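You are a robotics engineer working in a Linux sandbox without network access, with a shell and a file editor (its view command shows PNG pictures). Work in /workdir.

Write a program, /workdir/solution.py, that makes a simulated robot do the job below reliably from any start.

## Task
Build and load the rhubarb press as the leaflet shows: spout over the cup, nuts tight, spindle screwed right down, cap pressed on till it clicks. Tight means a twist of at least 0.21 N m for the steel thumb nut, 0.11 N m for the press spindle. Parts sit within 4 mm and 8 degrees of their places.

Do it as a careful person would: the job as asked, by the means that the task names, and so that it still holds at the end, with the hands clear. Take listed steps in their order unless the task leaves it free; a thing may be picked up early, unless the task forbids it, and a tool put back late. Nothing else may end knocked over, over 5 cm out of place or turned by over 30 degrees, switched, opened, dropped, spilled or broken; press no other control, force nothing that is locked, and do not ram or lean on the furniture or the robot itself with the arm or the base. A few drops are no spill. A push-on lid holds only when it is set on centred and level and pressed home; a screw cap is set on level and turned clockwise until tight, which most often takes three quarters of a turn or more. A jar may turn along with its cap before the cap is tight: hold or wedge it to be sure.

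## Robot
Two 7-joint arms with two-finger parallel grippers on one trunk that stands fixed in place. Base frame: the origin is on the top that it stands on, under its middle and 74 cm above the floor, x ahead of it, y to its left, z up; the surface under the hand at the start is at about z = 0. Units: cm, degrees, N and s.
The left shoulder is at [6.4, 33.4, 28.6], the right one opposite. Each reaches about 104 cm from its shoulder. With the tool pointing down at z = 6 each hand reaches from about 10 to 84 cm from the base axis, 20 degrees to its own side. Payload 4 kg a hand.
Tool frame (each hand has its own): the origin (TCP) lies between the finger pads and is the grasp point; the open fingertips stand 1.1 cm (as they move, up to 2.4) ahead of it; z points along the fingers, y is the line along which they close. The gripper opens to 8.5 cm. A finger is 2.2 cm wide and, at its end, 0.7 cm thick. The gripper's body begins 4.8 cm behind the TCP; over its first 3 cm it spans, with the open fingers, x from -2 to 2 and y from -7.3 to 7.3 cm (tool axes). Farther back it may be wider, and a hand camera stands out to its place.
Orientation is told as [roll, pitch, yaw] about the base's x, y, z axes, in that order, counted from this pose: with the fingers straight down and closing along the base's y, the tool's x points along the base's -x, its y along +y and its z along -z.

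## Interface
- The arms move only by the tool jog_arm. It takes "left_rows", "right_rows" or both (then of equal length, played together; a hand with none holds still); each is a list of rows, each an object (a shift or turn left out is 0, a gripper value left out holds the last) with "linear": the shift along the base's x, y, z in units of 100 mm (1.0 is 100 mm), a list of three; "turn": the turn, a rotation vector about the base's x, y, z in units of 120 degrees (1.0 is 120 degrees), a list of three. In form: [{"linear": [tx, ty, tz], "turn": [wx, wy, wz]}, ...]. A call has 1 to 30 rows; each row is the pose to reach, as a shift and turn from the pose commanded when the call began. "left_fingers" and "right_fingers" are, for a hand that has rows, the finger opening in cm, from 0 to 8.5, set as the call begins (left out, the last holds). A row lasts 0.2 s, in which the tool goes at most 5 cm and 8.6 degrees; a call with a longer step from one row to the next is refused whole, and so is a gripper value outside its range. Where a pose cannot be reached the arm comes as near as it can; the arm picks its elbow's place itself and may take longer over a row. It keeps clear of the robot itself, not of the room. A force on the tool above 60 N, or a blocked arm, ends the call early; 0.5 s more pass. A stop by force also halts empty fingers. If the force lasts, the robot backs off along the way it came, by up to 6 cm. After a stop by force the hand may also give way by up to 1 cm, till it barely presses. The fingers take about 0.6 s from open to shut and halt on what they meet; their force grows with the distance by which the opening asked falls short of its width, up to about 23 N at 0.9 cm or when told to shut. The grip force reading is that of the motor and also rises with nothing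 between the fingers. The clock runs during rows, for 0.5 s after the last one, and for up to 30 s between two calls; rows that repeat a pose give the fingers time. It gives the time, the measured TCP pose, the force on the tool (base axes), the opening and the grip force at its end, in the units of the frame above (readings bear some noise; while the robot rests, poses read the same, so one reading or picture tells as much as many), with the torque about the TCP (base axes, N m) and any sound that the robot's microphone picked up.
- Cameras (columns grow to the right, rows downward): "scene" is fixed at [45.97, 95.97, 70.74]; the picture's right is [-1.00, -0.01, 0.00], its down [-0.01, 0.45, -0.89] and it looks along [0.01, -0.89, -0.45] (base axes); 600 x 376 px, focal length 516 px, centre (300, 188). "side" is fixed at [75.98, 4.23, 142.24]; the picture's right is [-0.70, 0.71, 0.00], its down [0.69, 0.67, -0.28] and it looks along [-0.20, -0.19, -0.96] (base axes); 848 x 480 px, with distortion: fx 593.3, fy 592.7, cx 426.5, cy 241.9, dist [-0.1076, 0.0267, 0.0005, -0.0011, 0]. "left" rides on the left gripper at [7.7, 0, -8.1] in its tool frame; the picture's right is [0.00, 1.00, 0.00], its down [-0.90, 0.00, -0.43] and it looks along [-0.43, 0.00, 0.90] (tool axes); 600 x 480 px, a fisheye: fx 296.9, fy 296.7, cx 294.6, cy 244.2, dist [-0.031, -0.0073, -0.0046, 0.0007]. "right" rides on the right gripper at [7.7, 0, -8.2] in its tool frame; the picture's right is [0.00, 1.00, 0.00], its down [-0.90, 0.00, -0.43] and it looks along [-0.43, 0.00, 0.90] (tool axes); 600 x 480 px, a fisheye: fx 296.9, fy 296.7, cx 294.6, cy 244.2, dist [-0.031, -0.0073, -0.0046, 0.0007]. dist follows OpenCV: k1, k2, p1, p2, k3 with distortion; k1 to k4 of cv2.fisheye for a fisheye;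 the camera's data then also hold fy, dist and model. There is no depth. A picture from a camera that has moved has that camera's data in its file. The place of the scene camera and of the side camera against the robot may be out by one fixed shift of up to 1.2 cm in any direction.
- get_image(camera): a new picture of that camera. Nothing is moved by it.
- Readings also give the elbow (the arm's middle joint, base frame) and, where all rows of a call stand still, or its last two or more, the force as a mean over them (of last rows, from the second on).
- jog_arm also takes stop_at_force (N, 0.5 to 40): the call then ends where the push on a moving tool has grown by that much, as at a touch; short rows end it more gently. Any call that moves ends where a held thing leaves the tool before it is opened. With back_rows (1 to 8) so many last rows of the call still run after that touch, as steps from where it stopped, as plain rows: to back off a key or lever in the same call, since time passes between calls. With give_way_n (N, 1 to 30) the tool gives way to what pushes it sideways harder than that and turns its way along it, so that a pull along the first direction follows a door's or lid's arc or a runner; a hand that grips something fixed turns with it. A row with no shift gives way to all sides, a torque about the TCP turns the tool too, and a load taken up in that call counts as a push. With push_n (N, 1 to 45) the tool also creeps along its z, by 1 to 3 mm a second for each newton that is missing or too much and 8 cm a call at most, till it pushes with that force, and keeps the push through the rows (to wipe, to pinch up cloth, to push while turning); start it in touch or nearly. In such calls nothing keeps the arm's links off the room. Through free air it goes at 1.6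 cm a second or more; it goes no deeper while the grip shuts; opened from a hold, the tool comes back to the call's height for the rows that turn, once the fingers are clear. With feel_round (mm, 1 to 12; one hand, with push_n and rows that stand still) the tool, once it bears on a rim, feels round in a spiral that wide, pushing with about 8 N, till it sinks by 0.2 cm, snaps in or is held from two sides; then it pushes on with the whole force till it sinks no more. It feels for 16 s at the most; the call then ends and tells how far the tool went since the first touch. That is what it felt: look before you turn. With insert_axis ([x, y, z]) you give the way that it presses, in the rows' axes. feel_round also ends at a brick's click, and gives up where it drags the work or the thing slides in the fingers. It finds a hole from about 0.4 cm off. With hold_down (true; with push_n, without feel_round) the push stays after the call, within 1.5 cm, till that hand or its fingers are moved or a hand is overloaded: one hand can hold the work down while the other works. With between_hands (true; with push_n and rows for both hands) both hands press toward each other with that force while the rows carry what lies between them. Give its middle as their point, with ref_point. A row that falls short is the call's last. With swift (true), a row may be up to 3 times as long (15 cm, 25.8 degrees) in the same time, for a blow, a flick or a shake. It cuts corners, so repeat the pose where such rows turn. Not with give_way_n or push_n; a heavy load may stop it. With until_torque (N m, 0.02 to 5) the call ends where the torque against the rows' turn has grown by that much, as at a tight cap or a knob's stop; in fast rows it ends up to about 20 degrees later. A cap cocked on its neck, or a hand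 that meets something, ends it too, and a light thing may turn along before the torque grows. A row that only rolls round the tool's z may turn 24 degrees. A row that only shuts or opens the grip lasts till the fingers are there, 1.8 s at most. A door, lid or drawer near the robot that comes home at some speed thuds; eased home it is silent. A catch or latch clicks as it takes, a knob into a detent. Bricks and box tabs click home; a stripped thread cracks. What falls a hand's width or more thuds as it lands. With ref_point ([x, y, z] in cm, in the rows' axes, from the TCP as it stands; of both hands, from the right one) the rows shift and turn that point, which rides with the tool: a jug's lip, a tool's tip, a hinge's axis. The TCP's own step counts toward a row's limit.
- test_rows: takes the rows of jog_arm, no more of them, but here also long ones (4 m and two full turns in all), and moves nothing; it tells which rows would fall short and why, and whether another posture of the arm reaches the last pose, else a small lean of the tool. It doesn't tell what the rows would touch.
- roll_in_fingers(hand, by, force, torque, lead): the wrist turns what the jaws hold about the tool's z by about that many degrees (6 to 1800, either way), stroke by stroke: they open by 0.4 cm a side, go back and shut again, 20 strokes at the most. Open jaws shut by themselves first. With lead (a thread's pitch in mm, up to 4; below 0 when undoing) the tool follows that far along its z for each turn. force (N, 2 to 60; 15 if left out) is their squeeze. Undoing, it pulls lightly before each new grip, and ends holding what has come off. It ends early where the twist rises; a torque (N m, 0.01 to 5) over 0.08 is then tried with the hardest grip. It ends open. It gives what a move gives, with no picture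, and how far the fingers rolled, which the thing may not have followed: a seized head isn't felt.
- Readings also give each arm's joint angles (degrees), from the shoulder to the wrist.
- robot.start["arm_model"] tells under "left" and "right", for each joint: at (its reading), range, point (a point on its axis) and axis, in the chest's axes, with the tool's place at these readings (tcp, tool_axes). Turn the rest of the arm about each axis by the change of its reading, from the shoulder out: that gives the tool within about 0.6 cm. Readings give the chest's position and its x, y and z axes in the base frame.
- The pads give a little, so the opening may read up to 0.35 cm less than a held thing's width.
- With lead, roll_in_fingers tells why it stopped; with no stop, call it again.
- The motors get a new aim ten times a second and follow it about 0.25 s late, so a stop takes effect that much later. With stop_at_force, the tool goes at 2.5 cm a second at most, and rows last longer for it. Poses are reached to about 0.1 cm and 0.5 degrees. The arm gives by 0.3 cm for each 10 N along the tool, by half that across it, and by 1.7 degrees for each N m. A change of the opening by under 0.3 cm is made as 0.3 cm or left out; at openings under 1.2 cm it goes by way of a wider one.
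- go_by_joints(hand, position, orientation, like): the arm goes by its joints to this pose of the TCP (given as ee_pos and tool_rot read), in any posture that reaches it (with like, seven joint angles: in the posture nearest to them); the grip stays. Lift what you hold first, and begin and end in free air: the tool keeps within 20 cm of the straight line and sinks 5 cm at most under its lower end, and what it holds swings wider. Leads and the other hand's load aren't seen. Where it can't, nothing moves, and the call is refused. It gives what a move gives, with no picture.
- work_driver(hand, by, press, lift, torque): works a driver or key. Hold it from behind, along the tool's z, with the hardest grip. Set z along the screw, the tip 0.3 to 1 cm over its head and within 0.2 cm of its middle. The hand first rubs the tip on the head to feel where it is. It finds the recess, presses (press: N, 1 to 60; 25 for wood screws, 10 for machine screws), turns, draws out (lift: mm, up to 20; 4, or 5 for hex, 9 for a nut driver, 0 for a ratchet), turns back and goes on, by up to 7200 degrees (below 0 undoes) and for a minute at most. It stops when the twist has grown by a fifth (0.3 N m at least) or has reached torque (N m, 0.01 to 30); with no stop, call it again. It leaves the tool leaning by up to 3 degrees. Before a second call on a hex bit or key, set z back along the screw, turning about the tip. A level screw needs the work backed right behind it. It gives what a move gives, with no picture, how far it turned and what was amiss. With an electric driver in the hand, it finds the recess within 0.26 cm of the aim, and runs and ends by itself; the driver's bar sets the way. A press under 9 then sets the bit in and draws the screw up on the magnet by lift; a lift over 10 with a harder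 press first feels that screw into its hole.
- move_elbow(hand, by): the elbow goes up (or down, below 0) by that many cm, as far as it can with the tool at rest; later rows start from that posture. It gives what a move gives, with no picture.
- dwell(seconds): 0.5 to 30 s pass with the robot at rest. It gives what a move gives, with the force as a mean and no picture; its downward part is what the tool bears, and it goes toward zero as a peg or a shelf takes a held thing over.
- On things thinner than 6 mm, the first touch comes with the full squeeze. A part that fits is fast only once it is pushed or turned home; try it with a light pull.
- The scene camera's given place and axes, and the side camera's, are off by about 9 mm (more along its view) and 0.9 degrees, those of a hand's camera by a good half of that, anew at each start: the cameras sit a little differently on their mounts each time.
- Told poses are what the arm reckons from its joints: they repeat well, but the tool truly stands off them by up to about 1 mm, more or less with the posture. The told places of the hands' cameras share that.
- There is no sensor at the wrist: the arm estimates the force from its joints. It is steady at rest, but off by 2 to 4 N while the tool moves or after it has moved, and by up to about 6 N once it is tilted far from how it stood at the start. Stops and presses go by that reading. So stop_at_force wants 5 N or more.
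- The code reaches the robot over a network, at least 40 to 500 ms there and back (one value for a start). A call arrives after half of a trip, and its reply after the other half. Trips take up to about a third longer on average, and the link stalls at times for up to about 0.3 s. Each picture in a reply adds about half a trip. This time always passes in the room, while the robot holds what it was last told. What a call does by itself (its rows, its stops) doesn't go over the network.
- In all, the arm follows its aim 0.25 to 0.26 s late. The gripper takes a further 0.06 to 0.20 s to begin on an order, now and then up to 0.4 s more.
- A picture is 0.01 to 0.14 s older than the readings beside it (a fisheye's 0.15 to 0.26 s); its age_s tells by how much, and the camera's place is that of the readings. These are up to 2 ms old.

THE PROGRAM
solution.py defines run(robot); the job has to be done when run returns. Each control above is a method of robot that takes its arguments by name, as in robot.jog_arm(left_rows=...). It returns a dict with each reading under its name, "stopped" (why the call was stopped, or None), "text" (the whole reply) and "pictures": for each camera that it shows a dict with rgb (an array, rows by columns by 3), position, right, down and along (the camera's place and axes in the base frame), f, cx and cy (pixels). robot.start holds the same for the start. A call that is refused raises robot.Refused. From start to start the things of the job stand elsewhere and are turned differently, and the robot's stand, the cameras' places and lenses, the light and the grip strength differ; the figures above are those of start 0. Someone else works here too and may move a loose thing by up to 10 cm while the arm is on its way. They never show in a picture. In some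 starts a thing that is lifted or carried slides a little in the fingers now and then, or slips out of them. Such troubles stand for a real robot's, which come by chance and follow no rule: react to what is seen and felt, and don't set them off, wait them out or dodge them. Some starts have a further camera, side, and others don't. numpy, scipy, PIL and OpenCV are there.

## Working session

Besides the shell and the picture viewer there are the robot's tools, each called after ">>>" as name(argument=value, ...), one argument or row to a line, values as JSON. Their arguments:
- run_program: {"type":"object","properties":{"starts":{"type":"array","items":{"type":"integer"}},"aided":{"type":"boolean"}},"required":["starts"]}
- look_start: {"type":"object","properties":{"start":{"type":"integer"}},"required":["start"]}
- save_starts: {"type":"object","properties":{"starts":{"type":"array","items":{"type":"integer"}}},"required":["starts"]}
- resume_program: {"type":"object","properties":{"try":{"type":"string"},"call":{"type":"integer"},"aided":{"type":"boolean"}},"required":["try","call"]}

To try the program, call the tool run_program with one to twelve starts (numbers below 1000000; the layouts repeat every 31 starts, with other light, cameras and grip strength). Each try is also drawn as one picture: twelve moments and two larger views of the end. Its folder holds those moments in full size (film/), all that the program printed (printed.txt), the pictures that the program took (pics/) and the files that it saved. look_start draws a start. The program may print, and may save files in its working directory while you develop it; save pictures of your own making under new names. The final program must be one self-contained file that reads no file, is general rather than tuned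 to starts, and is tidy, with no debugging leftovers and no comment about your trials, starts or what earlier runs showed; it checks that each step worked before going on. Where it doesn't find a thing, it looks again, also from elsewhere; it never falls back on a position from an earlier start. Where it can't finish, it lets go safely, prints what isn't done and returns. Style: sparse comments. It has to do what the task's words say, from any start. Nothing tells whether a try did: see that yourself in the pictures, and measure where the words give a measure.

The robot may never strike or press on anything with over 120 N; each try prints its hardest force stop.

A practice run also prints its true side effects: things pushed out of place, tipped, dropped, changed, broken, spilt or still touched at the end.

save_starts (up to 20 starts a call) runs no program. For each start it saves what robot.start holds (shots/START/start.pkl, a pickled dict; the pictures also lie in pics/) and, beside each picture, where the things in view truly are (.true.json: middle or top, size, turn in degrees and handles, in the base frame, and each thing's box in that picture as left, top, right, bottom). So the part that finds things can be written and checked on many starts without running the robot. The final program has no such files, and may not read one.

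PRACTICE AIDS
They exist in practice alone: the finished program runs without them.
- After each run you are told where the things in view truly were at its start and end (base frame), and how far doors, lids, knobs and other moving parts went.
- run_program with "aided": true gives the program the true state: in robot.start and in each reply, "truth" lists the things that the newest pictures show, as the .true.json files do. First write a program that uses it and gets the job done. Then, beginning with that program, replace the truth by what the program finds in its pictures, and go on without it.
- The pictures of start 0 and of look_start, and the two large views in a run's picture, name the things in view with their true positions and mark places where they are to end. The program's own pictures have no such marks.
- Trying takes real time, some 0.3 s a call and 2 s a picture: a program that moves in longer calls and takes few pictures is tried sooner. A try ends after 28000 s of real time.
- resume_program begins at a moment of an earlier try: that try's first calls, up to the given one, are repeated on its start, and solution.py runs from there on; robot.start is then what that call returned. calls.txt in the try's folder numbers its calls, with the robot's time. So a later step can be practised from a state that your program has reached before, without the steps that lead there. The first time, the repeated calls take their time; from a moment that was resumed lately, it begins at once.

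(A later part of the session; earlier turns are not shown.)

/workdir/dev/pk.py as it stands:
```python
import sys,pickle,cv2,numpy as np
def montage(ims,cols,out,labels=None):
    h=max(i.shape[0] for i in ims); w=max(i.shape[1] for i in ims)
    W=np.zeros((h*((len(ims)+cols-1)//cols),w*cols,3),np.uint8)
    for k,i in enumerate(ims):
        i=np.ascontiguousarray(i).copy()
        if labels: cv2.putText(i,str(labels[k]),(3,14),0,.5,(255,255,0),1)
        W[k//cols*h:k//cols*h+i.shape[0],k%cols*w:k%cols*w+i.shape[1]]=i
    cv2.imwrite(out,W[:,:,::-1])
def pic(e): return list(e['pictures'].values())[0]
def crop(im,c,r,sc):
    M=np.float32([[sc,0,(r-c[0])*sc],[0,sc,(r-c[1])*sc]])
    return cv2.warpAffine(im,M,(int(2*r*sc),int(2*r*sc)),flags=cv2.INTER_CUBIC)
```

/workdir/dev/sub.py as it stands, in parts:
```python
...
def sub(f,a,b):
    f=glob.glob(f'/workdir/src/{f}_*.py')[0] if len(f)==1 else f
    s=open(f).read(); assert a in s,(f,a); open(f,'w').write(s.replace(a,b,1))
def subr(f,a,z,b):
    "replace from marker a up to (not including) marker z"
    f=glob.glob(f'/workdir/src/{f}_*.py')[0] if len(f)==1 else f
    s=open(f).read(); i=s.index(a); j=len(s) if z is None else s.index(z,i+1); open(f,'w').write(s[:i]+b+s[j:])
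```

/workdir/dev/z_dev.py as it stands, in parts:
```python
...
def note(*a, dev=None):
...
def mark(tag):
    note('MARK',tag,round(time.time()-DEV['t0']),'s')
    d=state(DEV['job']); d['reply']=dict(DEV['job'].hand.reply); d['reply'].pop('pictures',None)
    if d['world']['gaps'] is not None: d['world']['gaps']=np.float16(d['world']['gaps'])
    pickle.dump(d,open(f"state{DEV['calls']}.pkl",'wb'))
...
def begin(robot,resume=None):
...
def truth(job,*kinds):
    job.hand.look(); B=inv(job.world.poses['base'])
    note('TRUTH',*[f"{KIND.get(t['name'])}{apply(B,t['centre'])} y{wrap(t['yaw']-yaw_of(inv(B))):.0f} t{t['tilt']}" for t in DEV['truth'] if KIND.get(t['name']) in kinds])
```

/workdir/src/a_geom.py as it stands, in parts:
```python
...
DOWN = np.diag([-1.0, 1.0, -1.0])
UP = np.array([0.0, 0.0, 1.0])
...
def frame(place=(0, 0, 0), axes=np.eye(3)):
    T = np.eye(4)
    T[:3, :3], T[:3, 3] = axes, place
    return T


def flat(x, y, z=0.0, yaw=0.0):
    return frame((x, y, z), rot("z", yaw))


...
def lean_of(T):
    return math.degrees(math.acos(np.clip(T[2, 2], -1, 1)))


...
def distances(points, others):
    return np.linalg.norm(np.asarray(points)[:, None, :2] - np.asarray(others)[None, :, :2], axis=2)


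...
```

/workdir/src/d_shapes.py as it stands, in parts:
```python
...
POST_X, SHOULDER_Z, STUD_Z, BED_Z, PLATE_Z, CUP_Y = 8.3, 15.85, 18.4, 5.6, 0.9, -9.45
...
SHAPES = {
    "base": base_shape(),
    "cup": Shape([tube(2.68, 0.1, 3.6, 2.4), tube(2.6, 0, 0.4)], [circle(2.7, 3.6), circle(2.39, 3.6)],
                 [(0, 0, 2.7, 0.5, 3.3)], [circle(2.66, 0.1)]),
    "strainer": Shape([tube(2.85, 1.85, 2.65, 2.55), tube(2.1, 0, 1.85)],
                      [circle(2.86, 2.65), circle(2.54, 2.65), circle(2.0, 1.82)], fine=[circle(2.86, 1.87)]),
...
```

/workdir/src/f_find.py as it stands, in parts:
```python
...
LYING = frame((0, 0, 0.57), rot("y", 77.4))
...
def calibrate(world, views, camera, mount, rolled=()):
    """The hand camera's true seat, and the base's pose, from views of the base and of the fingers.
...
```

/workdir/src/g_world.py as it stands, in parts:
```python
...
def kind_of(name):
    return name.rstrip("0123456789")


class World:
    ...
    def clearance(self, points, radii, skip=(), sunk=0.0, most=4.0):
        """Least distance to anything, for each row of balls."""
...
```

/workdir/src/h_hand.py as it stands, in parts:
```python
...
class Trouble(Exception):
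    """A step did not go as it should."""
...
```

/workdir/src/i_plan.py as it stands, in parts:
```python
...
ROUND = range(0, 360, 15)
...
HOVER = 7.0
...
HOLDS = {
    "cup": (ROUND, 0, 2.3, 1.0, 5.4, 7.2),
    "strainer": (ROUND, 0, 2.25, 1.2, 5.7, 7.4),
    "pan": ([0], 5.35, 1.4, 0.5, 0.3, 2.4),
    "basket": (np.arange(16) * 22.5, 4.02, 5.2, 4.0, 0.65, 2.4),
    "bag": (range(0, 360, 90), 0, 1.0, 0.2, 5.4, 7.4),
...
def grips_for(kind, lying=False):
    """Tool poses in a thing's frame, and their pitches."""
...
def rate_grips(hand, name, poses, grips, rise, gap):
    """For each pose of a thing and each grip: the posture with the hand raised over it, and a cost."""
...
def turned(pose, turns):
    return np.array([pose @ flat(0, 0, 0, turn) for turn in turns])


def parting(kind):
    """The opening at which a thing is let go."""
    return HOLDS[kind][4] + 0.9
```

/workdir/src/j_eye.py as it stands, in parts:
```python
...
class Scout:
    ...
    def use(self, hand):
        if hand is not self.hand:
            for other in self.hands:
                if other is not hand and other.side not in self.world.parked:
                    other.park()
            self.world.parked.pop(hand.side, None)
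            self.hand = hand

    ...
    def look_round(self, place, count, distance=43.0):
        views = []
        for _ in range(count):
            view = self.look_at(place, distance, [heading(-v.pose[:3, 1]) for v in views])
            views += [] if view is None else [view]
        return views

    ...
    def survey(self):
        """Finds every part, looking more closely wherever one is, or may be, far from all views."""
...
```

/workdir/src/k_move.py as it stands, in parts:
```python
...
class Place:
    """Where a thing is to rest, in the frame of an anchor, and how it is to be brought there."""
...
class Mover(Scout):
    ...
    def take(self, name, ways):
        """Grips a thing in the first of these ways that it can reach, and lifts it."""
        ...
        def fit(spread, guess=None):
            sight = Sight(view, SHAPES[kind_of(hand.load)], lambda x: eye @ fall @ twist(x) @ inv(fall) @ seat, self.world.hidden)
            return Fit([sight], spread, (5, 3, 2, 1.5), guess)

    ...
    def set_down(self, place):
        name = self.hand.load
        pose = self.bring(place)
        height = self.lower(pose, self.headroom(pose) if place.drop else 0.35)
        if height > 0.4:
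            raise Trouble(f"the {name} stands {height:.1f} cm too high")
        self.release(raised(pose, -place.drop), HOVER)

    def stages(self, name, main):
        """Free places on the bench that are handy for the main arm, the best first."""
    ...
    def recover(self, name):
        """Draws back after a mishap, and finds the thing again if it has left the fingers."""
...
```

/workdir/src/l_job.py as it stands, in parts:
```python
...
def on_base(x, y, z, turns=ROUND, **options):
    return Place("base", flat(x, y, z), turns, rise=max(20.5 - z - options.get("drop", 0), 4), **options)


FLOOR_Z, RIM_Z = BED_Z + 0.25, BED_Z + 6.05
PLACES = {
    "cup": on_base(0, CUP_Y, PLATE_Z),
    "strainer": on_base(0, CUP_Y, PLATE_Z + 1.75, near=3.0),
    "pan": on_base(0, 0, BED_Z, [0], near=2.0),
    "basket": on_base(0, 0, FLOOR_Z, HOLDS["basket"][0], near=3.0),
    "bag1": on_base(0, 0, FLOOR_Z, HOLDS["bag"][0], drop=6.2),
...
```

```bash
cd /workdir && cat src/k_move.py src/l_job.py dev/z_dev.py dev/ex1.py dev/build.sh dev/sub.py dev/log.sh dev/m.py
```

```text
# ---------------------------------------------------------------- taking and setting down

class Place:
    """Where a thing is to rest, in the frame of an anchor, and how it is to be brought there."""

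    def __init__(self, anchor, rest, turns, drop=0.0, rise=HOVER, near=1.5, plumb=90):
        self.anchor, self.rest, self.turns = anchor, rest, turns
        self.drop, self.rise, self.near, self.plumb = drop, rise, near, plumb

    def poses(self, world):
        """Poses to let go at."""
        pose = raised(world.poses.get(self.anchor, np.eye(4)) @ self.rest, self.drop)
        return np.array([frame(pose[:3, 3], rot("z", turn) @ pose[:3, :3]) for turn in self.turns])


class Mover(Scout):
    """Picks things up and brings them to their places."""

    def plan(self, hand, name, pose, place=None):
        """Ways to take a thing that let it be set at a place, as (cost, posture, tool pose), the best first."""
        kind, lying = kind_of(name), lean_of(pose) > 45
        grips, pitches = grips_for(kind, lying)
        if place is not None:
            grips, pitches = grips[pitches <= place.plumb], pitches[pitches <= place.plumb]
        if not len(grips):
            return []
        poses = turned(pose, [0] if lying else HOLDS[kind][0])
        onward = np.zeros(len(grips)) if place is None else rate_grips(hand, name, place.poses(self.world), grips, place.rise, parting(kind))[1].min(0)
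        q, cost = rate_grips(hand, name, poses, grips, HOVER, HOLDS[kind][5])
        cost += onward + 0.8 * (np.abs(pitches - 40) if lying else pitches) + 0.08 * np.abs(q - hand.joints).max(2)
        best = [np.unravel_index(i, cost.shape) for i in np.argsort(cost, axis=None)[:6]]
        return [(cost[i, j], q[i, j], poses[i] @ grips[j]) for i, j in best if np.isfinite(cost[i, j])]

    def take(self, name, ways):
        """Grips a thing in the first of these ways that it can reach, and lifts it."""
        world, hand, kind = self.world, self.hand, kind_of(name)
        width, wide = HOLDS[kind][4:]
        hand.fingers(wide)
        tool = next((tool for _, q, tool in ways if hand.travel(q, raised(tool, HOVER))), None)
        if tool is None:
            raise Trouble(f"no way leads to the {name}")
        grip = inv(world.poses[name]) @ tool
        self.review(name, hand.look())
        tool = world.poses[name] @ grip
        hand.shift(raised(tool, HOVER))
        if hand.slide(tool, stop_at_force=9):
            raise Trouble(f"the fingers met something on the way down to the {name}")
        hand.fingers(0)
        note("gripped", name, hand.gap, hand.force)
        if not width - min(0.6 * width, 0.4) < hand.gap < width + 0.4:
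            raise Trouble(f"the fingers shut to {hand.gap:.1f} cm on the {name}")
        hand.load, hand.seat, hand.held = name, inv(hand.pose) @ world.poses.pop(name), hand.gap
        self.see_load(hand.look(), resting=True)
        hand.slide(raised(hand.aim, HOVER))

    def review(self, name, view):
        """Makes sure that a thing, and those around it, still stand where they were."""
        world = self.world
        before = dict(world.poses)
        around = [other for other, pose in before.items() if other not in (name, "leaflet", *world.built) and apart(pose, view.tool) < 16]
        doubtful = [] if self.check(name, [view]) else [name]
        doubtful += [other for other in around if self.check(other, [view]) is False]
        aim = self.hand.aim
        for other in doubtful:
            self.search(other, before[other][:3, 3], [view])
        moved = [other for other in doubtful if apart(world.poses[other], before[other]) > 0.8]
        if moved or self.hand.aim is not aim:
            raise Trouble("not where they were: " + ", ".join(doubtful))

    def see_load(self, view, resting=False):
        """Measures how the held thing sits in the fingers; once lifted, it may have slid down in them."""
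        hand, seat = self.hand, self.hand.seat
        eye = inv(view.pose) @ view.tool
        fall = frame(axes=rot("y", math.degrees(math.atan2(-view.tool[2, 0], -view.tool[2, 2]))))

        def fit(spread, guess=None):
            sight = Sight(view, SHAPES[kind_of(hand.load)], lambda x: eye @ fall @ twist(x) @ inv(fall) @ seat, self.world.hidden)
            return Fit([sight], spread, (5, 3, 2, 1.5), guess)

        def likeliest(spread, across, down, pivots):
            fits = [fit(spread, [x, 0, z, 0, pivot, 0]) for x in across for z in down for pivot in pivots]
            return max(fits, key=lambda f: f.support - 0.04 * np.linalg.norm(f.x[:3]) - 0.2 * abs(f.x[4]))

        if resting:
            best = likeliest([0.2, 0.1, 0, 0, 0, 0.02 * (len(LOOKS[kind_of(hand.load)][0]) > 1)], (0, -0.2, 0.2), [0], [0])
            note("seat", hand.load, best.support, best.x, dev=(view, best))
        else:
            best = fit([0.003, 0.01, 0.003, 0, 0, 0.001])
            slid = likeliest([0.003, 0.02, 0.3, 0.002, 0.004, 0.001], [0], (0, -0.25, 0.25, 0.5, 0.75, 1), [0])
            free = likeliest([0.3, 0.05, 0.3, 0.01, 0.05, 0.01], (0, -0.3, 0.3), (slid.x[2],), (0, -0.12, 0.12))
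            note("load", hand.load, best.support, slid.support, slid.x[2], free.support, free.x, dev=(view, free))
            for other, margin in ((slid, 1.08), (free, 1.2)):
                best = other if other.support > margin * best.support else best
        if best.support < 0.25:
            raise Trouble(f"the {hand.load} is not seen in the fingers")
        hand.seat = fall @ twist(best.x) @ inv(fall) @ seat

    def see_anchor(self, name, view):
        """Pose of the base or the holder, as this very posture of the arm reckons it."""
        world, hand = self.world, self.hand
        pose = world.poses[name]
        load = [] if hand.load is None else [(SHAPES[kind_of(hand.load)], view.tool @ hand.seat)]
        sight = Sight(view, SHAPES[name], lambda x: inv(view.pose) @ pose @ twist(x), functools.partial(world.hidden, skip=[name], also=load))
        fit = Fit([sight], [0.5, 0.5, 0.03, 0.0005, 0.0005, 0.05], (8, 5, 3, 2, 1.5))
        note("anchor", name, fit.support, fit.count, fit.x, dev=(view, fit))
        return pose @ twist(fit.x) if fit.support > 0.4 else None

    def bring(self, place):
        """Holds the load just over its place; gives the pose that it is to be let go at."""
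        world, hand, name = self.world, self.hand, self.hand.load
        for _ in range(3):
            poses, grip = place.poses(world), inv(hand.seat)
            q, cost = (v[:, 0] for v in rate_grips(hand, name, poses, grip[None], place.rise, parting(kind_of(name))))
            cost += 0.08 * np.abs(q - hand.joints).max(1)
            i = next((i for i in np.argsort(cost)[:5] if np.isfinite(cost[i]) and hand.travel(q[i], raised(poses[i] @ grip, place.rise))), None)
            if i is None:
                raise Trouble(f"no way leads to the {name}'s place")
            view = hand.look()
            self.see_load(view)
            if place.anchor is None:
                return poses[i]
            anchor = self.see_anchor(place.anchor, view)
            if anchor is not None:
                break
            self.search(place.anchor, world.poses[place.anchor][:3, 3])
        else:
            raise Trouble(f"the {place.anchor} is not seen well")
        relative = inv(world.poses[place.anchor]) @ poses[i]
        world.put(place.anchor, flat(*anchor[:2, 3], 0, yaw_of(anchor)))
        over = raised(anchor @ relative @ inv(hand.seat), place.near)
        hand.shift(raised(over, hand.aim[2, 3] - over[2, 3]))
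        if over[2, 3] < hand.aim[2, 3] - 4 and hand.slide(raised(over, 3)) or hand.slide(over, stop_at_force=10):
            raise Trouble(f"the {name} met something on its way down")
        view = hand.look()
        self.see_load(view)
        again = self.see_anchor(place.anchor, view)
        if again is None:
            raise Trouble(f"the {place.anchor} is not seen well")
        hand.shift(raised(again @ relative @ inv(hand.seat), place.near))
        return again @ relative

    def lower(self, pose, beyond=0.3):
        """Lowers the load till it bears on something; tells how high over the pose it then is."""
        hand = self.hand
        above = (hand.aim @ hand.seat)[2, 3] - pose[2, 3]
        if above <= 0.8 or not hand.slide(raised(hand.aim, 0.6 - above), stop_at_force=9):
            hand.slide(raised(hand.aim, -min(above, 0.6) - beyond), 0.1, stop_at_force=5)
        note("lowered", (hand.pose @ hand.seat)[2, 3] - pose[2, 3], hand.force)
        return (hand.pose @ hand.seat)[2, 3] - pose[2, 3]

    def headroom(self, pose):
        """How much lower than at a pose the load can be let go before the fingers touch."""
        hand = self.hand
        balls = np.vstack([hand_balls(hand.gap), hand_balls(parting(kind_of(hand.load)))])
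        depths = np.arange(0, 1.5, 0.1)
        room = self.world.clearance(carry(np.array([raised(pose @ inv(hand.seat), -d) for d in depths]), balls[:, :3]), balls[:, 3])
        return depths[np.minimum.accumulate(room) > 0.15].max(initial=0)

    def release(self, pose, rise):
        """Lets the load go where it rests at a pose, and draws back."""
        hand, name = self.hand, self.hand.load
        hand.load = None
        hand.fingers(parting(kind_of(name)))
        self.world.poses[name] = pose
        hand.slide(raised(hand.aim, rise))

    def set_down(self, place):
        name = self.hand.load
        pose = self.bring(place)
        height = self.lower(pose, self.headroom(pose) if place.drop else 0.35)
        if height > 0.4:
            raise Trouble(f"the {name} stands {height:.1f} cm too high")
        self.release(raised(pose, -place.drop), HOVER)

    def stages(self, name, main):
        """Free places on the bench that are handy for the main arm, the best first."""
        world, reach = self.world, SHAPES[kind_of(name)].reach
        at = self.hand.pose if self.hand.load else world.poses[name]
        spots = world.free[:, :3]
        room = np.minimum(world.free[:, 3], world.clearance(spots[:, None] + 0.7 * UP, np.zeros(1), sunk=99, most=16))
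        cost = 4 * np.maximum(reach + 5 - room, 0) + 0.05 * distances(spots, [at[:3, 3]])[:, 0]
        for hand in (main, self.hand):
            cost += np.maximum(np.abs(distances(spots, [hand.arm.shoulder])[:, 0] - 48) - 12, 0)
        cost[room < reach + 1] = np.inf
        for _ in range(4):
            if np.isfinite(cost.min(initial=np.inf)):
                spot = spots[cost.argmin()]
                cost[distances(spots, [spot])[:, 0] < 8] = np.inf
                yield Place(None, flat(*spot) @ (LYING if name == "spindle" else np.eye(4)), ROUND)

    def fetch(self, name, place):
        """Gets a thing into the main hand so that it can go to its place, by way of the bench if need be."""
        world, main = self.world, self.main
        for restaged in range(3):
            self.use(main)
            ways = self.plan(main, name, world.poses[name], place)
            note("ways", name, [(round(w[0]), round(lean_of(w[2] @ frame(axes=DOWN)))) for w in ways[:3]])
            if ways and (ways[0][0] < 60 or restaged):
                return self.take(name, ways)
            for hand in sorted(self.hands, key=lambda hand: hand is not main):
                if hand is not main:
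                    if ways:
                        return self.take(name, ways)
                    self.use(hand)
                    if not hand.calibrated and not self.calibrate(self.look_round(world.poses["base"][:3, 3], 3)):
                        raise Trouble(f"the {hand.side} camera does not see the base")
                plans = ((stage, self.plan(hand, name, world.poses[name], stage)) for stage in self.stages(name, main))
                stage, others = next((plan for plan in plans if plan[1]), (None, None))
                if stage is not None:
                    note("stage", hand.side, stage.rest[:2, 3], others[0][0])
                    self.take(name, others)
                    self.set_down(stage)
                    break
            else:
                break
        raise Trouble(f"no hand can get hold of the {name}")

    def recover(self, name):
        """Draws back after a mishap, and finds the thing again if it has left the fingers."""
        hand = self.hand
        if hand.holding():
            hand.slide(raised(hand.aim, 3))
            return
        lost = hand.pose[:3, 3] if hand.load is None else (hand.pose @ hand.seat)[:3, 3]
        hand.load = None
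        if name in self.world.poses:
            hand.fingers(max(hand.gap, parting(kind_of(name))))
            hand.slide(raised(hand.aim, np.clip(self.world.poses[name][2, 3] + 10 - lost[2], 0, HOVER)))
        else:
            hand.slide(raised(hand.aim, 3), fingers=8.5)
            self.search(name, lost)
# ---------------------------------------------------------------- the press

def on_base(x, y, z, turns=ROUND, **options):
    return Place("base", flat(x, y, z), turns, rise=max(20.5 - z - options.get("drop", 0), 4), **options)


FLOOR_Z, RIM_Z = BED_Z + 0.25, BED_Z + 6.05
PLACES = {
    "cup": on_base(0, CUP_Y, PLATE_Z),
    "strainer": on_base(0, CUP_Y, PLATE_Z + 1.75, near=3.0),
    "pan": on_base(0, 0, BED_Z, [0], near=2.0),
    "basket": on_base(0, 0, FLOOR_Z, HOLDS["basket"][0], near=3.0),
    "bag1": on_base(0, 0, FLOOR_Z, HOLDS["bag"][0], drop=6.2),
    "disc": on_base(0, 0, FLOOR_Z + 1.8, drop=4.4),
    "bag2": on_base(0, 0, FLOOR_Z + 2.7, HOLDS["bag"][0], drop=3.5),
    "plate": on_base(0, 0, FLOOR_Z + 4.5, near=2.3),
    "beam": on_base(0, 0, SHOULDER_Z, [0, 180], near=3.3, plumb=0),
    "nut1": on_base(POST_X, 0, SHOULDER_Z + 1.8, near=1.6, plumb=0),
    "nut2": on_base(-POST_X, 0, SHOULDER_Z + 1.8, near=1.6, plumb=0),
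    "spindle": on_base(0, 0, SHOULDER_Z + 1.8 - 4.1, near=4.9),
}


THREADS = {"nut": (0.75, 1.25, 0.28), "spindle": (4.1, 3.0, 0.16)}


class Job(Mover):
    def turn_about(self, axis, degrees, **options):
        """Turns the hand about an upright axis, by so many degrees anticlockwise."""
        hand = self.hand
        start, n = hand.aim, math.ceil(abs(degrees) / 8)
        point = np.r_[axis[:2, 3] - start[:2, 3], 0]
        rows = [{"turn": [0, 0, degrees * (i + 1) / n / 120]} for i in range(n)]
        stopped = hand.order("jog_arm", **{hand.side + "_rows": rows}, ref_point=list(point), **options)
        hand.aim = hand.pose
        return stopped

    def fit(self, name):
        place, hand = PLACES[name], self.main
        for _ in range(8):
            try:
                if hand.load is None:
                    self.fetch(name, place)
                self.set_down(place)
                self.world.built.append(name)
                return
            except Trouble as trouble:
                print(trouble)
                note("TROUBLE", trouble)
                self.recover(name)
        raise Trouble(f"the {name} does not go into its place")
import pickle, traceback, time, sys, os
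np.set_printoptions(precision=2, suppress=True, linewidth=200)
DEV = dict(calls=0, n=0, job=None, log=[], truth={}, t0=time.time())
RESUME = None
KIND={'press base':'base','juice cup':'cup','juice strainer':'strainer','juice pan':'pan','press basket':'basket','rhubarb pulp bag':'bag','drain disc':'disc','press plate':'plate','press beam':'beam','press handle':'handle','steel thumb nut':'nut','press spindle':'spindle','spindle cap':'cap'}
def fmt(a):
    if isinstance(a,(float,np.floating)): return f'{a:.2f}'
    if isinstance(a,np.ndarray) and a.ndim==0: return fmt(a.item())
    if isinstance(a,np.ndarray) and a.shape==(6,): return str(np.r_[a[:3],np.degrees(a[3:])])
    return str(a)
def note(*a, dev=None):
    tag=''
    if dev is not None:
        view,fit=dev; s=fit.sights[0]; DEV['n']+=1; tag=f"#{DEV['n']}"
        im=(255*(view.rgb/255)**.7).astype(np.uint8); im=cv2.resize(im,None,fx=2,fy=2,interpolation=cv2.INTER_CUBIC)
        for s in fit.sights:
          if s.view is view and len(s.points):
            for q,m,k in zip(s.pixels(fit.x)*2+.5,s.misses(fit.x),s.contrast):
                cv2.circle(im,(int(round(q[0])),int(round(q[1]))),1,(0,255,255) if abs(m)<.7 and k>.02 else (255,255,0) if k>.02 else (255,0,255),-1)
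        cv2.imwrite(f"fit{DEV['n']:03d}.jpg",im[:,:,::-1])
    with open('log.txt','a') as f: print(f"[{DEV['calls']}|p{len(DEV['log'])}]{tag}",*map(fmt,a),file=f)
def state(job):
    w=job.world
    d=dict(world={k:v for k,v in w.__dict__.items() if k not in('fixtures','parked')},parked={k:[s.pose for s in v.solids] for k,v in w.parked.items()},
      hands=[{k:v for k,v in h.__dict__.items() if k not in('robot','world','arm','reply')} for h in job.hands],hand=job.hand.side,
      job={k:v for k,v in job.__dict__.items() if k not in('robot','world','hands','hand','main')},main=job.main.side)
    return copy.deepcopy(d)
def restore(job,d):
    job.world.__dict__.update(d['world']); job.__dict__.update(d['job'])
    job.world.parked={k:Shape([Solid(p,(6,6,6),0.0) for p in v]) for k,v in d['parked'].items()}
    for h,v in zip(job.hands,d['hands']): h.__dict__.update(v)
    job.main=[h for h in job.hands if h.side==d.get('main',d['hand'])][0]
    job.hand=[h for h in job.hands if h.side==d['hand']][0]
def mark(tag):
    note('MARK',tag,round(time.time()-DEV['t0']),'s')
    d=state(DEV['job']); d['reply']=dict(DEV['job'].hand.reply); d['reply'].pop('pictures',None)
    if d['world']['gaps'] is not None: d['world']['gaps']=np.float16(d['world']['gaps'])
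    pickle.dump(d,open(f"state{DEV['calls']}.pkl",'wb'))
class Proxy:
    def __init__(s,robot): s.robot=robot; s.start=robot.start; s.Refused=robot.Refused
    def __getattr__(s,name):
        def call(**k):
            DEV['calls']+=1
            r=getattr(s.robot,name)(**k)
            if name=='get_image':
                j=DEV['job']; h=j.hand
                if 'truth' in r: DEV['truth']=r['truth']
                DEV['log'].append(dict(pic={a:b for a,b in r['pictures'][k['camera']].items()},tool=h.pose,gap=h.gap,mount=h.mount,load=h.load,seat=h.seat,poses=dict(j.world.poses),built=list(j.world.built),truth=r.get('truth'),call=DEV['calls']))
            elif r.get('stopped') or name in('roll_in_fingers',) or 'push_n' in k or any(w in r['text'].lower() for w in('sound','heard','click','thud')):
                note(name,'->',' | '.join(l for l in r['text'].split('\n') if not l.startswith(('left_','right_','chest','clock','left j','right j'))).replace('; the commanded pose now lies on the row\'s line, as far along as the tool got','').replace('the force on the tool changed by as much as was asked','force'))
            return r
        return call
def begin(robot,resume=None):
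    p=Proxy(robot)
    if resume:
        run_,call=resume
        d=pickle.load(open(f'/workdir/runs/{run_}/state{call}.pkl','rb')); d['world']['gaps']=np.float32(d['world']['gaps'])
        p.start=pickle.load(open(f'/workdir/runs/{run_}/start.pkl','rb')); DEV['calls']=call
    pickle.dump(p.start,open('start.pkl','wb')); DEV['t0']=time.time()
    job=DEV['job']=Job(p)
    if resume: restore(job,d); job.hand.reply.update(d['reply'])
    return job
def guarded(f):
    def run(robot):
        try: f(robot)
        except Exception as e:
            tb=traceback.extract_tb(sys.exc_info()[2]); msg=f'EXC {e!r} '+' < '.join(f'{t.name}:{t.lineno}' for t in tb[::-1][:6]); print(msg); note(msg)
        pickle.dump(DEV['log'],open('views.pkl','wb'))
    return run

def truth(job,*kinds):
    job.hand.look(); B=inv(job.world.poses['base'])
    note('TRUTH',*[f"{KIND.get(t['name'])}{apply(B,t['centre'])} y{wrap(t['yaw']-yaw_of(inv(B))):.0f} t{t['tilt']}" for t in DEV['truth'] if KIND.get(t['name']) in kinds])
@guarded
def run(robot):
    job=begin(robot,('013_start0',206)); h=job.hand; W=job.world
    for name in list(PLACES)[9:9]:
        job.fit(name); truth(job,kind_of(name),'base'); mark(name)
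    for name in ('nut1','spindle'):
        place=PLACES[name]
        for k in range(4):
            try:
                job.fetch(name,place); pose=job.bring(place); break
            except Trouble as t: note('TROUBLE',t); job.recover(name)
        note('seat',h.seat[:3,3],lean_of(h.aim@frame(axes=DOWN))); mark('over')
        z=lambda:(h.pose@h.seat)[2,3]-pose[2,3]
        job.lower(raised(pose,THREADS[kind_of(name)][0])); truth(job,kind_of(name))
        for deg in (0,30,60,90):
            h.jog([h.aim]*3,push_n=5,insert_axis=[0,0,-1])
            if deg: job.turn_about(pose,-deg,push_n=5,insert_axis=[0,0,-1])
            note('turned',deg,z(),h.force,h.reading('torque')); a=h.aim
            h.slide(raised(h.aim,0.45),0.1); h.order('dwell',seconds=.5); note('pulled',z(),h.force); truth(job,kind_of(name))
            h.slide(raised(a,.1),0.1)
        job.release(raised(pose,z()),5); truth(job,kind_of(name)); W.built.append(name); mark(name)
#!/bin/bash
cd /workdir; python3 - "$@" <<'PY'
import sys,glob
fs=sorted(glob.glob('src/[a-x]_*.py'))+['dev/z_dev.py']+sys.argv[1:]
open('solution.py','w').write('\n\n\n'.join(open(f).read().strip() for f in fs)+'\n')
PY
python3 -m py_compile solution.py
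import glob
def sub(f,a,b):
    f=glob.glob(f'/workdir/src/{f}_*.py')[0] if len(f)==1 else f
    s=open(f).read(); assert a in s,(f,a); open(f,'w').write(s.replace(a,b,1))
def subr(f,a,z,b):
    "replace from marker a up to (not including) marker z"
    f=glob.glob(f'/workdir/src/{f}_*.py')[0] if len(f)==1 else f
    s=open(f).read(); i=s.index(a); j=len(s) if z is None else s.index(z,i+1); open(f,'w').write(s[:i]+b+s[j:])
#!/bin/bash
# log.sh run [exclude-regex] [from-line]
grep -v -E "${2:-check|anchor|jog_arm -> $}" /workdir/runs/$1/log.txt | sed -E 's/ +/ /g; s/-0\.( |\])/0\1/g; s/([ \[-])0\.([0-9])/\1.\2/g; s/ 0\. / 0 /g;s/ 0\. / 0 /g; s/stopped in row/row/; s/ \((right|left) hand\)//' | tail -n +${3:-1} | cut -c1-${4:-160}
import sys,cv2
sys.path.insert(0,'/workdir/dev')
from pk import *
# m.py run cols box(x0,y0,x1,y1 or -) scale n...
run,cols,box,sc=sys.argv[1],int(sys.argv[2]),sys.argv[3],float(sys.argv[4]); ims=[]
for n in sys.argv[5:]:
    im=cv2.imread(f'/workdir/runs/{run}/fit{int(n):03d}.jpg')[:,:,::-1]
    if box!='-': x0,y0,x1,y1=map(int,box.split(',')); im=im[y0:y1,x0:x1]
    ims.append(cv2.resize(im,None,fx=sc,fy=sc,interpolation=cv2.INTER_AREA))
montage(ims,cols,'/workdir/pics/m1.png',sys.argv[5:])
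```

```bash
cd /workdir && ls runs runs/018_start0 && dev/log.sh 018_start0 'check|jog_arm -> $' 1 200 | head -50; cat dev/lib.py; cat dev/held.py
```

```text
runs:
003_start0
004_start3
005_start0
006_start0
007_start0
008_start0
009_start0
009_start24
009_start4
010_start0
010_start11
010_start12
010_start14
010_start15
010_start19
010_start29
010_start3
010_start4
010_start7
010_start9
011_start0
012_start0
013_start0
014_start0
015_start0
016_start0
017_start0
018_start0

runs/018_start0:
calls.txt
film
film.png
fit001.jpg
fit002.jpg
fit003.jpg
fit004.jpg
fit005.jpg
fit006.jpg
fit007.jpg
fit008.jpg
fit009.jpg
fit010.jpg
fit011.jpg
fit012.jpg
fit013.jpg
fit014.jpg
log.txt
pics
printed.txt
solution.py
start.pkl
state223.pkl
state252.pkl
views.pkl
[206|p0] ways nut1 [(46, 0), (46, 0), (46, 0)]
[213|p1] gripped nut1 2.87 [-.8 .2 .4]
[214|p2]#1 seat nut1 .53 [-.01 .02 0 0 0 0 ]
[219|p3]#2 load nut1 .47 .48 -.03 .62 [ .07 -.01 -.08 -.01 -2.06 0 ]
[219|p3]#3 anchor base .66 133 [-.11 .28 -.01 0 0 .58]
[222|p4]#4 load nut1 .49 .66 .06 .71 [ .03 0 .04 -.01 -.82 0 ]
[222|p4]#5 anchor base .66 142 [ .01 0 -.01 0 0 .11]
[223|p4] seat [-.03 .03 2.47] 2.18
[223|p4] MARK over 9 s
[225|p4] jog_arm -> row 9: force
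[225|p4] lowered .06 [-.8 -.1 .5]
[226|p5] TRUTH nut[ 8.3 -.44 19.3 ] y-155 t7 nut[16.53 4.61 .8 ] y-143 t0
[227|p5] turned 0 .80 [-1.9 -.4 4.5] [-.03 .01 .08]
[229|p5] pulled 1.00 [ 0 0 -.8]
[230|p6] TRUTH nut[ 8.3 -.44 19.4 ] y-155 t7 nut[16.53 4.61 .8 ] y-143 t0
[233|p6] turned 30 .82 [-1.1 -.8 5.4] [.14 .17 .13]
[235|p6] pulled 1.04 [-.6 .1 -1.6]
[236|p7] TRUTH nut[ 8.02 -.44 19.5 ] y175 t7 nut[16.53 4.61 .8 ] y-143 t0
[239|p7] turned 60 .81 [-.6 -.2 3.1] [.07 .05 .15]
[241|p7] pulled 1.11 [-.7 -.3 -1.6]
[242|p8] TRUTH nut[ 7.88 -.01 19.6 ] y115 t6 nut[16.53 4.61 .8 ] y-143 t0
[245|p8] turned 90 .81 [-.9 2.2 4.4] [-.1 .07 .02]
[247|p8] pulled 1.05 [-.9 .6 -.8]
[248|p9] TRUTH nut[ 8.24 .48 19.5 ] y25 t6 nut[16.53 4.61 .8 ] y-143 t0
[250|p9] jog_arm -> heard: thud
[252|p10] TRUTH nut[12.83 14.46 .8 ] y17 t0 nut[16.53 4.61 .8 ] y-143 t0
[252|p10] MARK nut1 29 s
[252|p10] ways spindle []
[252|p10] stage right [18.69 1.69] 32.79
[260|p11] gripped spindle 2.97 [-1. 1.3 .4]
[261|p12]#6 seat spindle .44 [-.02 -.02 0 0 0 -.22]
[264|p13]#7 load spindle .26 .43 .08 .51 [-.14 -.01 .23 0 -1.91 -.2 ]
[266|p13] jog_arm -> row 10: force
[266|p13] lowered -.02 [-.7 .1 .2]
[268|p13] ways spindle []
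[268|p13] stage right [ 9.69 10.69] 10.42
[275|p14] gripped spindle 2.97 [1.1 1. 1.7]
[276|p15]#8 seat spindle .38 [-.12 -.01 0 0 0 -.65]
[279|p16]#9 load spindle .24 .31 -.31 .58 [ .07 -.02 .28 -.32 -7.63 1.23]
[281|p16] lowered -.33 [ .6 -.3 -.7]
[283|p16] ways spindle []
[283|p16] stage right [ 9.69 19.69] 2.41
[289|p17] gripped spindle 2.97 [1.7 .3 1.4]
[290|p18]#10 seat spindle .35 [-.11 -.01 0 0 0 .06]
[294|p19]#11 load spindle .18 .21 -.04 .31 [ .16 -.01 .15 .13 -4.09 -.35]
[296|p19] lowered -.22 [ .5 -.9 2.6]
[298|p19] TROUBLE no hand can get hold of the spindle
[300|p19] ways spindle []
[300|p19] stage right [-5.31 19.69] 1.93
[306|p20] gripped spindle 2.97 [ .1 -1. 1.1]
import sys,pickle,time,glob,json
sys.path.insert(0,'/workdir/dev')
from pk import *
for _f in sorted(glob.glob('/workdir/src/[a-x]_*.py')): exec(compile(open(_f).read(),_f,'exec'))
np.set_printoptions(precision=2,suppress=True,linewidth=170)

KIND={'press base':'base','juice cup':'cup','juice strainer':'strainer','juice pan':'pan','press basket':'basket','rhubarb pulp bag':'bag','drain disc':'disc','press plate':'plate','press beam':'beam','press handle':'handle','steel thumb nut':'nut','press spindle':'spindle','spindle cap':'cap','rhubarb press leaflet':'leaflet'}
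def true_poses(things):
    out={}
    for t in things:
        k=KIND.get(t['name'])
        if k is None: continue
        c=np.array(t['centre']); R=rot('z',t['yaw'])
        if k=='base': T=frame(c+R@[0,3.5,-9.2],R)
        elif k=='pan': T=frame(c+R@[0,1.35,-1.1],R)
        elif k=='leaflet': T=frame(c+R@[0,-9.65,-13.3],R)
        elif k=='spindle':
            T=frame(c,R); T=T@flat(0,0,-3.85) if t['tilt']<20 else T
        else: T=frame(c-[0,0,t['size'][2]/2],R)
        if k in('bag','nut'): k+='2' if k+'1' in out else '1'
        out[k]=T
    return out
def start_truth(s):
    th={}
    for f in sorted(glob.glob(f'/workdir/shots/{s%31}/pics/*.true.json')):
        for t in json.load(open(f))['things']: th[(t['name'],tuple(t['centre']))]=t
    return list(th.values())
def draw_fit(fit,size=400,maxn=8,out=None,pad=10):
    ims=[]
    for s in fit.sights[:maxn]:
        if len(s.points)<3: continue
        px=s.pixels(fit.x); c=(px.min(0)+px.max(0))/2; rr=(px.max(0)-px.min(0)).max()/2+pad; sc=size/2/rr
        im=crop((255*(s.view.rgb/255)**.7).astype(np.uint8),c,rr,sc); im=cv2.resize(im,(size,size))
        for q,m,k in zip((px-c+rr)*sc,s.misses(fit.x),s.contrast):
            cv2.circle(im,(int(round(q[0])),int(round(q[1]))),1,(0,255,255) if abs(m)<.7 and k>.02 else (255,255,0) if k>.02 else (255,0,255),-1)
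        ims.append(im)
    if out: montage(ims,min(len(ims),1600//size),out)
    return ims
def survey(s,run=None):
    f=sorted(glob.glob(f'/workdir/runs/*_start{s}/survey.pkl'))[-1]
    L=pickle.load(open(f,'rb'))
    return [View(e['pic'],tool=e['tool'],gap=round(e['gap'],2)) for e in L],L
def gam(rgb): return (255*np.clip(rgb/255,0,1)**.7).astype(np.uint8)
def vec(T): return np.r_[T[:3,3],Rotation.from_matrix(T[:3,:3]).as_rotvec(degrees=True)]
def calibrated(s):
    V,L=survey(s); P=true_poses(start_truth(s)); W=World()
    st=pickle.load(open(f'/workdir/shots/{s%31}/start.pkl','rb')); side=L[0]['side']; cam=inv(reading_frame(st,side))@View(st['pictures'][side]).told
    W.poses['base']=Chart(W,V[:1],P['base'][:2,3],22,.4).search('base')[0][1]
    M,W.poses['base']=calibrate(W,V,cam,np.eye(4))
    for v in V: v.pose=v.told@M
    return V,W,P
def note(*a): print(*a)
class FakeRobot:
    def __init__(s,k): s.start=pickle.load(open(f'/workdir/shots/{k%31}/start.pkl','rb'))
def run_views(run):
    L=pickle.load(open(f'/workdir/runs/{run}/views.pkl','rb'))
    return [View(e['pic'],e['mount'],e['tool'],round(e['gap'],2)) for e in L],L
def world_of(e):
    W=World(); W.poses=dict(e['poses']); W.built=list(e['built']); return W
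def zoom(v,p,r,size=400):
    c=v.project(p); rr=r*v.f[0]/np.linalg.norm(p-v.pose[:3,3]); return cv2.resize(crop(gam(v.rgb),c,rr,size/2/rr),(size,size)),(lambda P:(v.project(P)-c+rr)*size/2/rr)
exec(open('/workdir/dev/lib.py').read())
V,L=run_views(sys.argv[1])
for i,(v,e) in enumerate(zip(V,L)):
    if e['load'] and e['truth']:
        k=kind_of(e['load']); T=e['tool']@e['seat']; c=apply(T,SHAPES[k].middle if k!='pan' else [0,-1.35,1.1])
        t=min((t for t in e['truth'] if KIND.get(t['name'])==k),key=lambda t:np.linalg.norm(t['centre']-c),default=None)
        if t: print(i,e['load'],'true-est(before this look) world',np.array(t['centre'])-c,'tool',e['tool'][:3,:3].T@(np.array(t['centre'])-c),'tilt',t['tilt'],round(lean_of(T),1),'toolx',e['tool'][:3,0])
```

```bash
cd /workdir && python3 dev/m.py 018_start0 3 350,380,850,900 1.0 1 2 4 && python3 dev/held.py 018_start0 | head -12
```

```text
1 nut1 true-est(before this look) world [0.11 0.1  0.  ] tool [0.15 0.   0.  ] tilt 0 0.0 toolx [0.7  0.71 0.  ]
2 nut1 true-est(before this look) world [0.09 0.15 0.04] tool [ 0.17 -0.04 -0.04] tilt 0 0.0 toolx [0.7  0.71 0.  ]
3 nut1 true-est(before this look) world [ 0.11  0.09 -0.07] tool [0.14 0.01 0.08] tilt 2 0.1 toolx [0.7  0.71 0.04]
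4 nut1 true-est(before this look) world [0.31 0.3  0.05] tool [ 0.43  0.01 -0.04] tilt 7 0.2 toolx [0.7  0.71 0.03]
5 nut1 true-est(before this look) world [ 0.36  0.31 -0.04] tool [0.47 0.04 0.06] tilt 7 0.1 toolx [0.7  0.71 0.04]
6 nut1 true-est(before this look) world [0.48 0.14 0.02] tool [ 0.5  -0.01 -0.  ] tilt 7 0.2 toolx [0.96 0.27 0.04]
7 nut1 true-est(before this look) world [ 0.35 -0.3   0.05] tool [ 0.46 -0.03 -0.04] tilt 6 0.2 toolx [ 0.72 -0.7   0.03]
8 nut1 true-est(before this look) world [-0.3  -0.38  0.01] tool [ 0.48 -0.05  0.01] tilt 6 0.2 toolx [-0.7  -0.71  0.03]
11 spindle true-est(before this look) world [-0.05 -0.02 -0.02] tool [0.04 0.03 0.02] tilt 77 78.9 toolx [-0.48 -0.88 -0.01]
12 spindle true-est(before this look) world [-0.03 -0.09 -0.1 ] tool [0.06 0.07 0.1 ] tilt 76 77.5 toolx [ 0.5  -0.87  0.01]
14 spindle true-est(before this look) world [ 0.08 -0.01 -0.05] tool [-0.07  0.07 -0.  ] tilt 77 86.4 toolx [-0.39  0.6   0.7 ]
15 spindle true-est(before this look) world [ 0.01  0.04 -0.07] tool [-0.02  0.03  0.07] tilt 68 77.6 toolx [-0.4   0.71  0.58]
```

View /workdir/pics/m1.png

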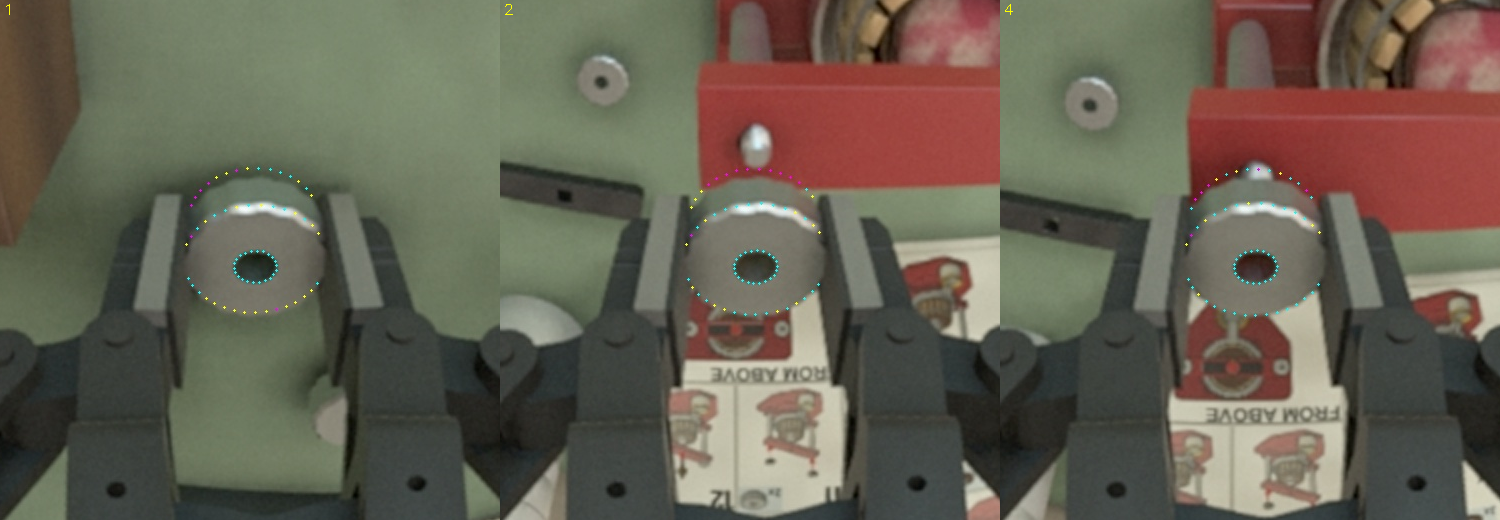

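```bash
cd /workdir && python3 dev/m.py 018_start0 3 350,300,850,900 1.0 6 7 8
```

```text
(no output)
```

View /workdir/pics/m1.png

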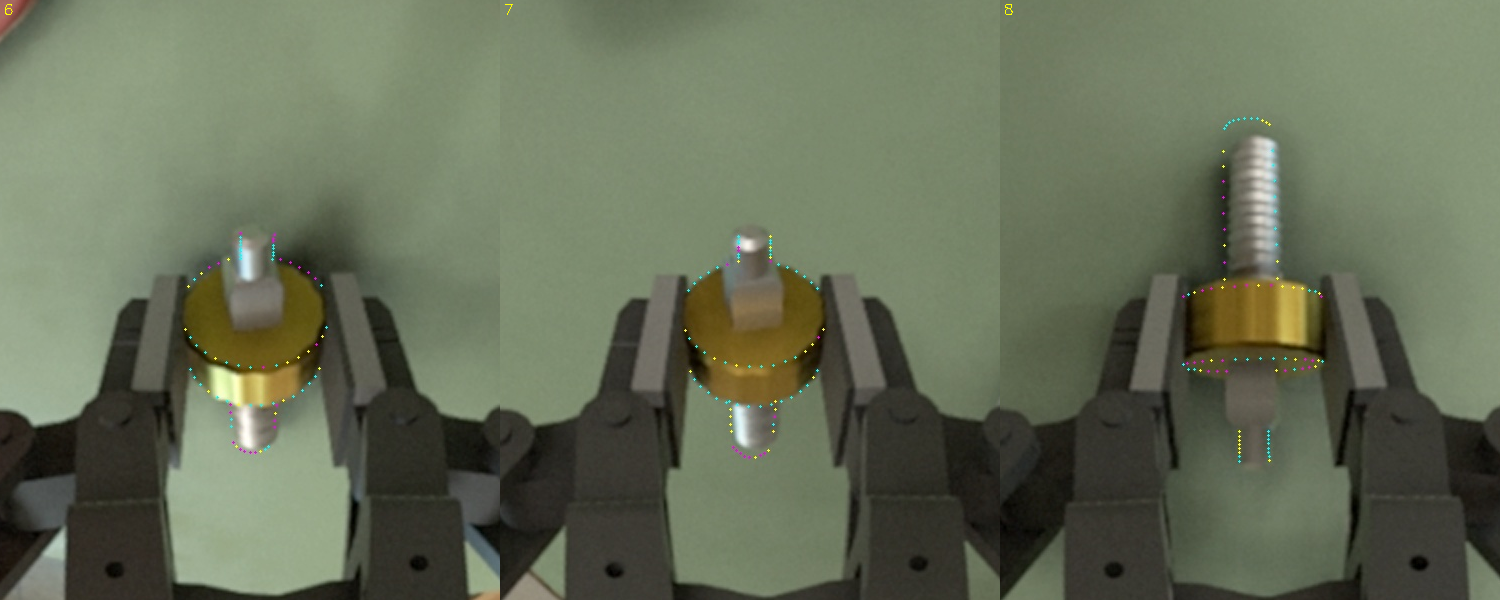

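```bash
cd /workdir && python3 - <<'E'
import sys; sys.path.insert(0,'dev')
from sub import *
subr('k','    def plan(self','    def take(','''    def rate(self, hand, name, poses, place):
        """Grips for a thing, and for each of its poses and each grip a posture and the cost of going on to a place."""
        kind, lying = kind_of(name), lean_of(poses[0]) > 45
        grips, pitches = grips_for(kind, lying)
        grips, pitches = grips[pitches <= place.plumb], pitches[pitches <= place.plumb]
        onward = rate_grips(hand, name, place.poses(self.world), grips, place.rise, parting(kind))[1].min(0)
        q, cost = rate_grips(hand, name, poses, grips, HOVER, HOLDS[kind][5])
        return grips, q, cost + onward + 0.8 * (np.abs(pitches - 40) if lying else pitches)

    def plan(self, hand, name, place):
        """Ways to take a thing that let it be set at a place, as (cost, posture, tool pose), the best first."""
        pose = self.world.poses[name]
        poses = turned(pose, [0] if lean_of(pose) > 45 else HOLDS[kind_of(name)][0])
        grips, q, cost = self.rate(hand, name, poses, place)
        cost += 0.08 * np.abs(q - hand.joints).max(2)
        best = [np.unravel_index(i, cost.shape) for i in np.argsort(cost, axis=None)[:6]]
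        return [(cost[i, j], q[i, j], poses[i] @ grips[j]) for i, j in best if np.isfinite(cost[i, j])]

''')
subr('k','    def stages(','    def recover(','''    def stages(self, name, place):
        """Free places on the bench from which the main hand can take a thing on to its place."""
        world, reach = self.world, SHAPES[kind_of(name)].reach
        at = self.hand.pose if self.hand.load else world.poses[name]
        spots = world.free[:, :3]
        room = np.minimum(world.free[:, 3], world.clearance(spots[:, None] + 0.7 * UP, np.zeros(1), sunk=99, most=16))
        cost = 4 * np.maximum(reach + 5 - room, 0) + 0.05 * distances(spots, [at[:3, 3]])[:, 0] + 0.5 * np.maximum(25 - spots[:, 0], 0)
        for hand in (self.main, self.hand):
            cost += np.maximum(np.abs(distances(spots, [hand.arm.shoulder])[:, 0] - 48) - 12, 0)
        cost[room < reach + 1] = np.inf
        for _ in range(6):
            if np.isfinite(cost.min(initial=np.inf)):
                spot = spots[cost.argmin()]
                cost[distances(spots, [spot])[:, 0] < 8] = np.inf
                stage = Place(None, flat(*spot) @ (LYING if name == "spindle" else np.eye(4)), ROUND)
                onward = self.rate(self.main, name, stage.poses(world), place)[2].min(1)
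                stage.turns = np.array(ROUND)[onward < min(onward.min() + 20, 200)]
                if len(stage.turns):
                    yield stage

    def fetch(self, name, place):
        """Gets a thing into the main hand so that it can go to its place, by way of the bench if need be."""
        world, main = self.world, self.main
        self.use(main)
        ways = self.plan(main, name, place)
        note("ways", name, [(round(w[0]), round(lean_of(w[2] @ frame(axes=DOWN)))) for w in ways[:3]])
        if ways:
            return self.take(name, ways)
        for hand in sorted(self.hands, key=lambda hand: hand is not main):
            self.use(hand)
            if not hand.calibrated and not self.calibrate(self.look_round(world.poses["base"][:3, 3], 3)):
                raise Trouble(f"the {hand.side} camera does not see the base")
            for stage in self.stages(name, place):
                ways = self.plan(hand, name, stage)
                if ways:
                    note("stage", hand.side, stage.rest[:2, 3], ways[0][0])
                    self.take(name, ways)
                    self.set_down(stage)
                    self.use(main)
                    return self.take(name, self.plan(main, name, place))
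        raise Trouble(f"no hand can get hold of the {name}")

''')
sub('l','''    "nut1": on_base(POST_X, 0, SHOULDER_Z + 1.8, near=1.6, plumb=0),
    "nut2": on_base(-POST_X, 0, SHOULDER_Z + 1.8, near=1.6, plumb=0),
    "spindle": on_base(0, 0, SHOULDER_Z + 1.8 - 4.1, near=4.9),
''','''    "nut1": on_base(POST_X, 0, STUD_Z, near=1.0, plumb=0),
    "nut2": on_base(-POST_X, 0, STUD_Z, near=1.0, plumb=0),
    "spindle": on_base(0, 0, BEAM_Z, near=1.0),
''')
sub('l','FLOOR_Z, RIM_Z = BED_Z + 0.25, BED_Z + 6.05','FLOOR_Z, RIM_Z, BEAM_Z = BED_Z + 0.25, BED_Z + 6.05, SHOULDER_Z + 1.8')
E
cat > dev/ex1.py <<'E'
@guarded
def run(robot):
    job=begin(robot); job.survey(); mark('survey'); truth(job,'base')
    for name in list(PLACES)[:9]:
        job.fit(name); truth(job,kind_of(name)); mark(name)
E
dev/build.sh dev/ex1.py
```

```text
(no output)
```

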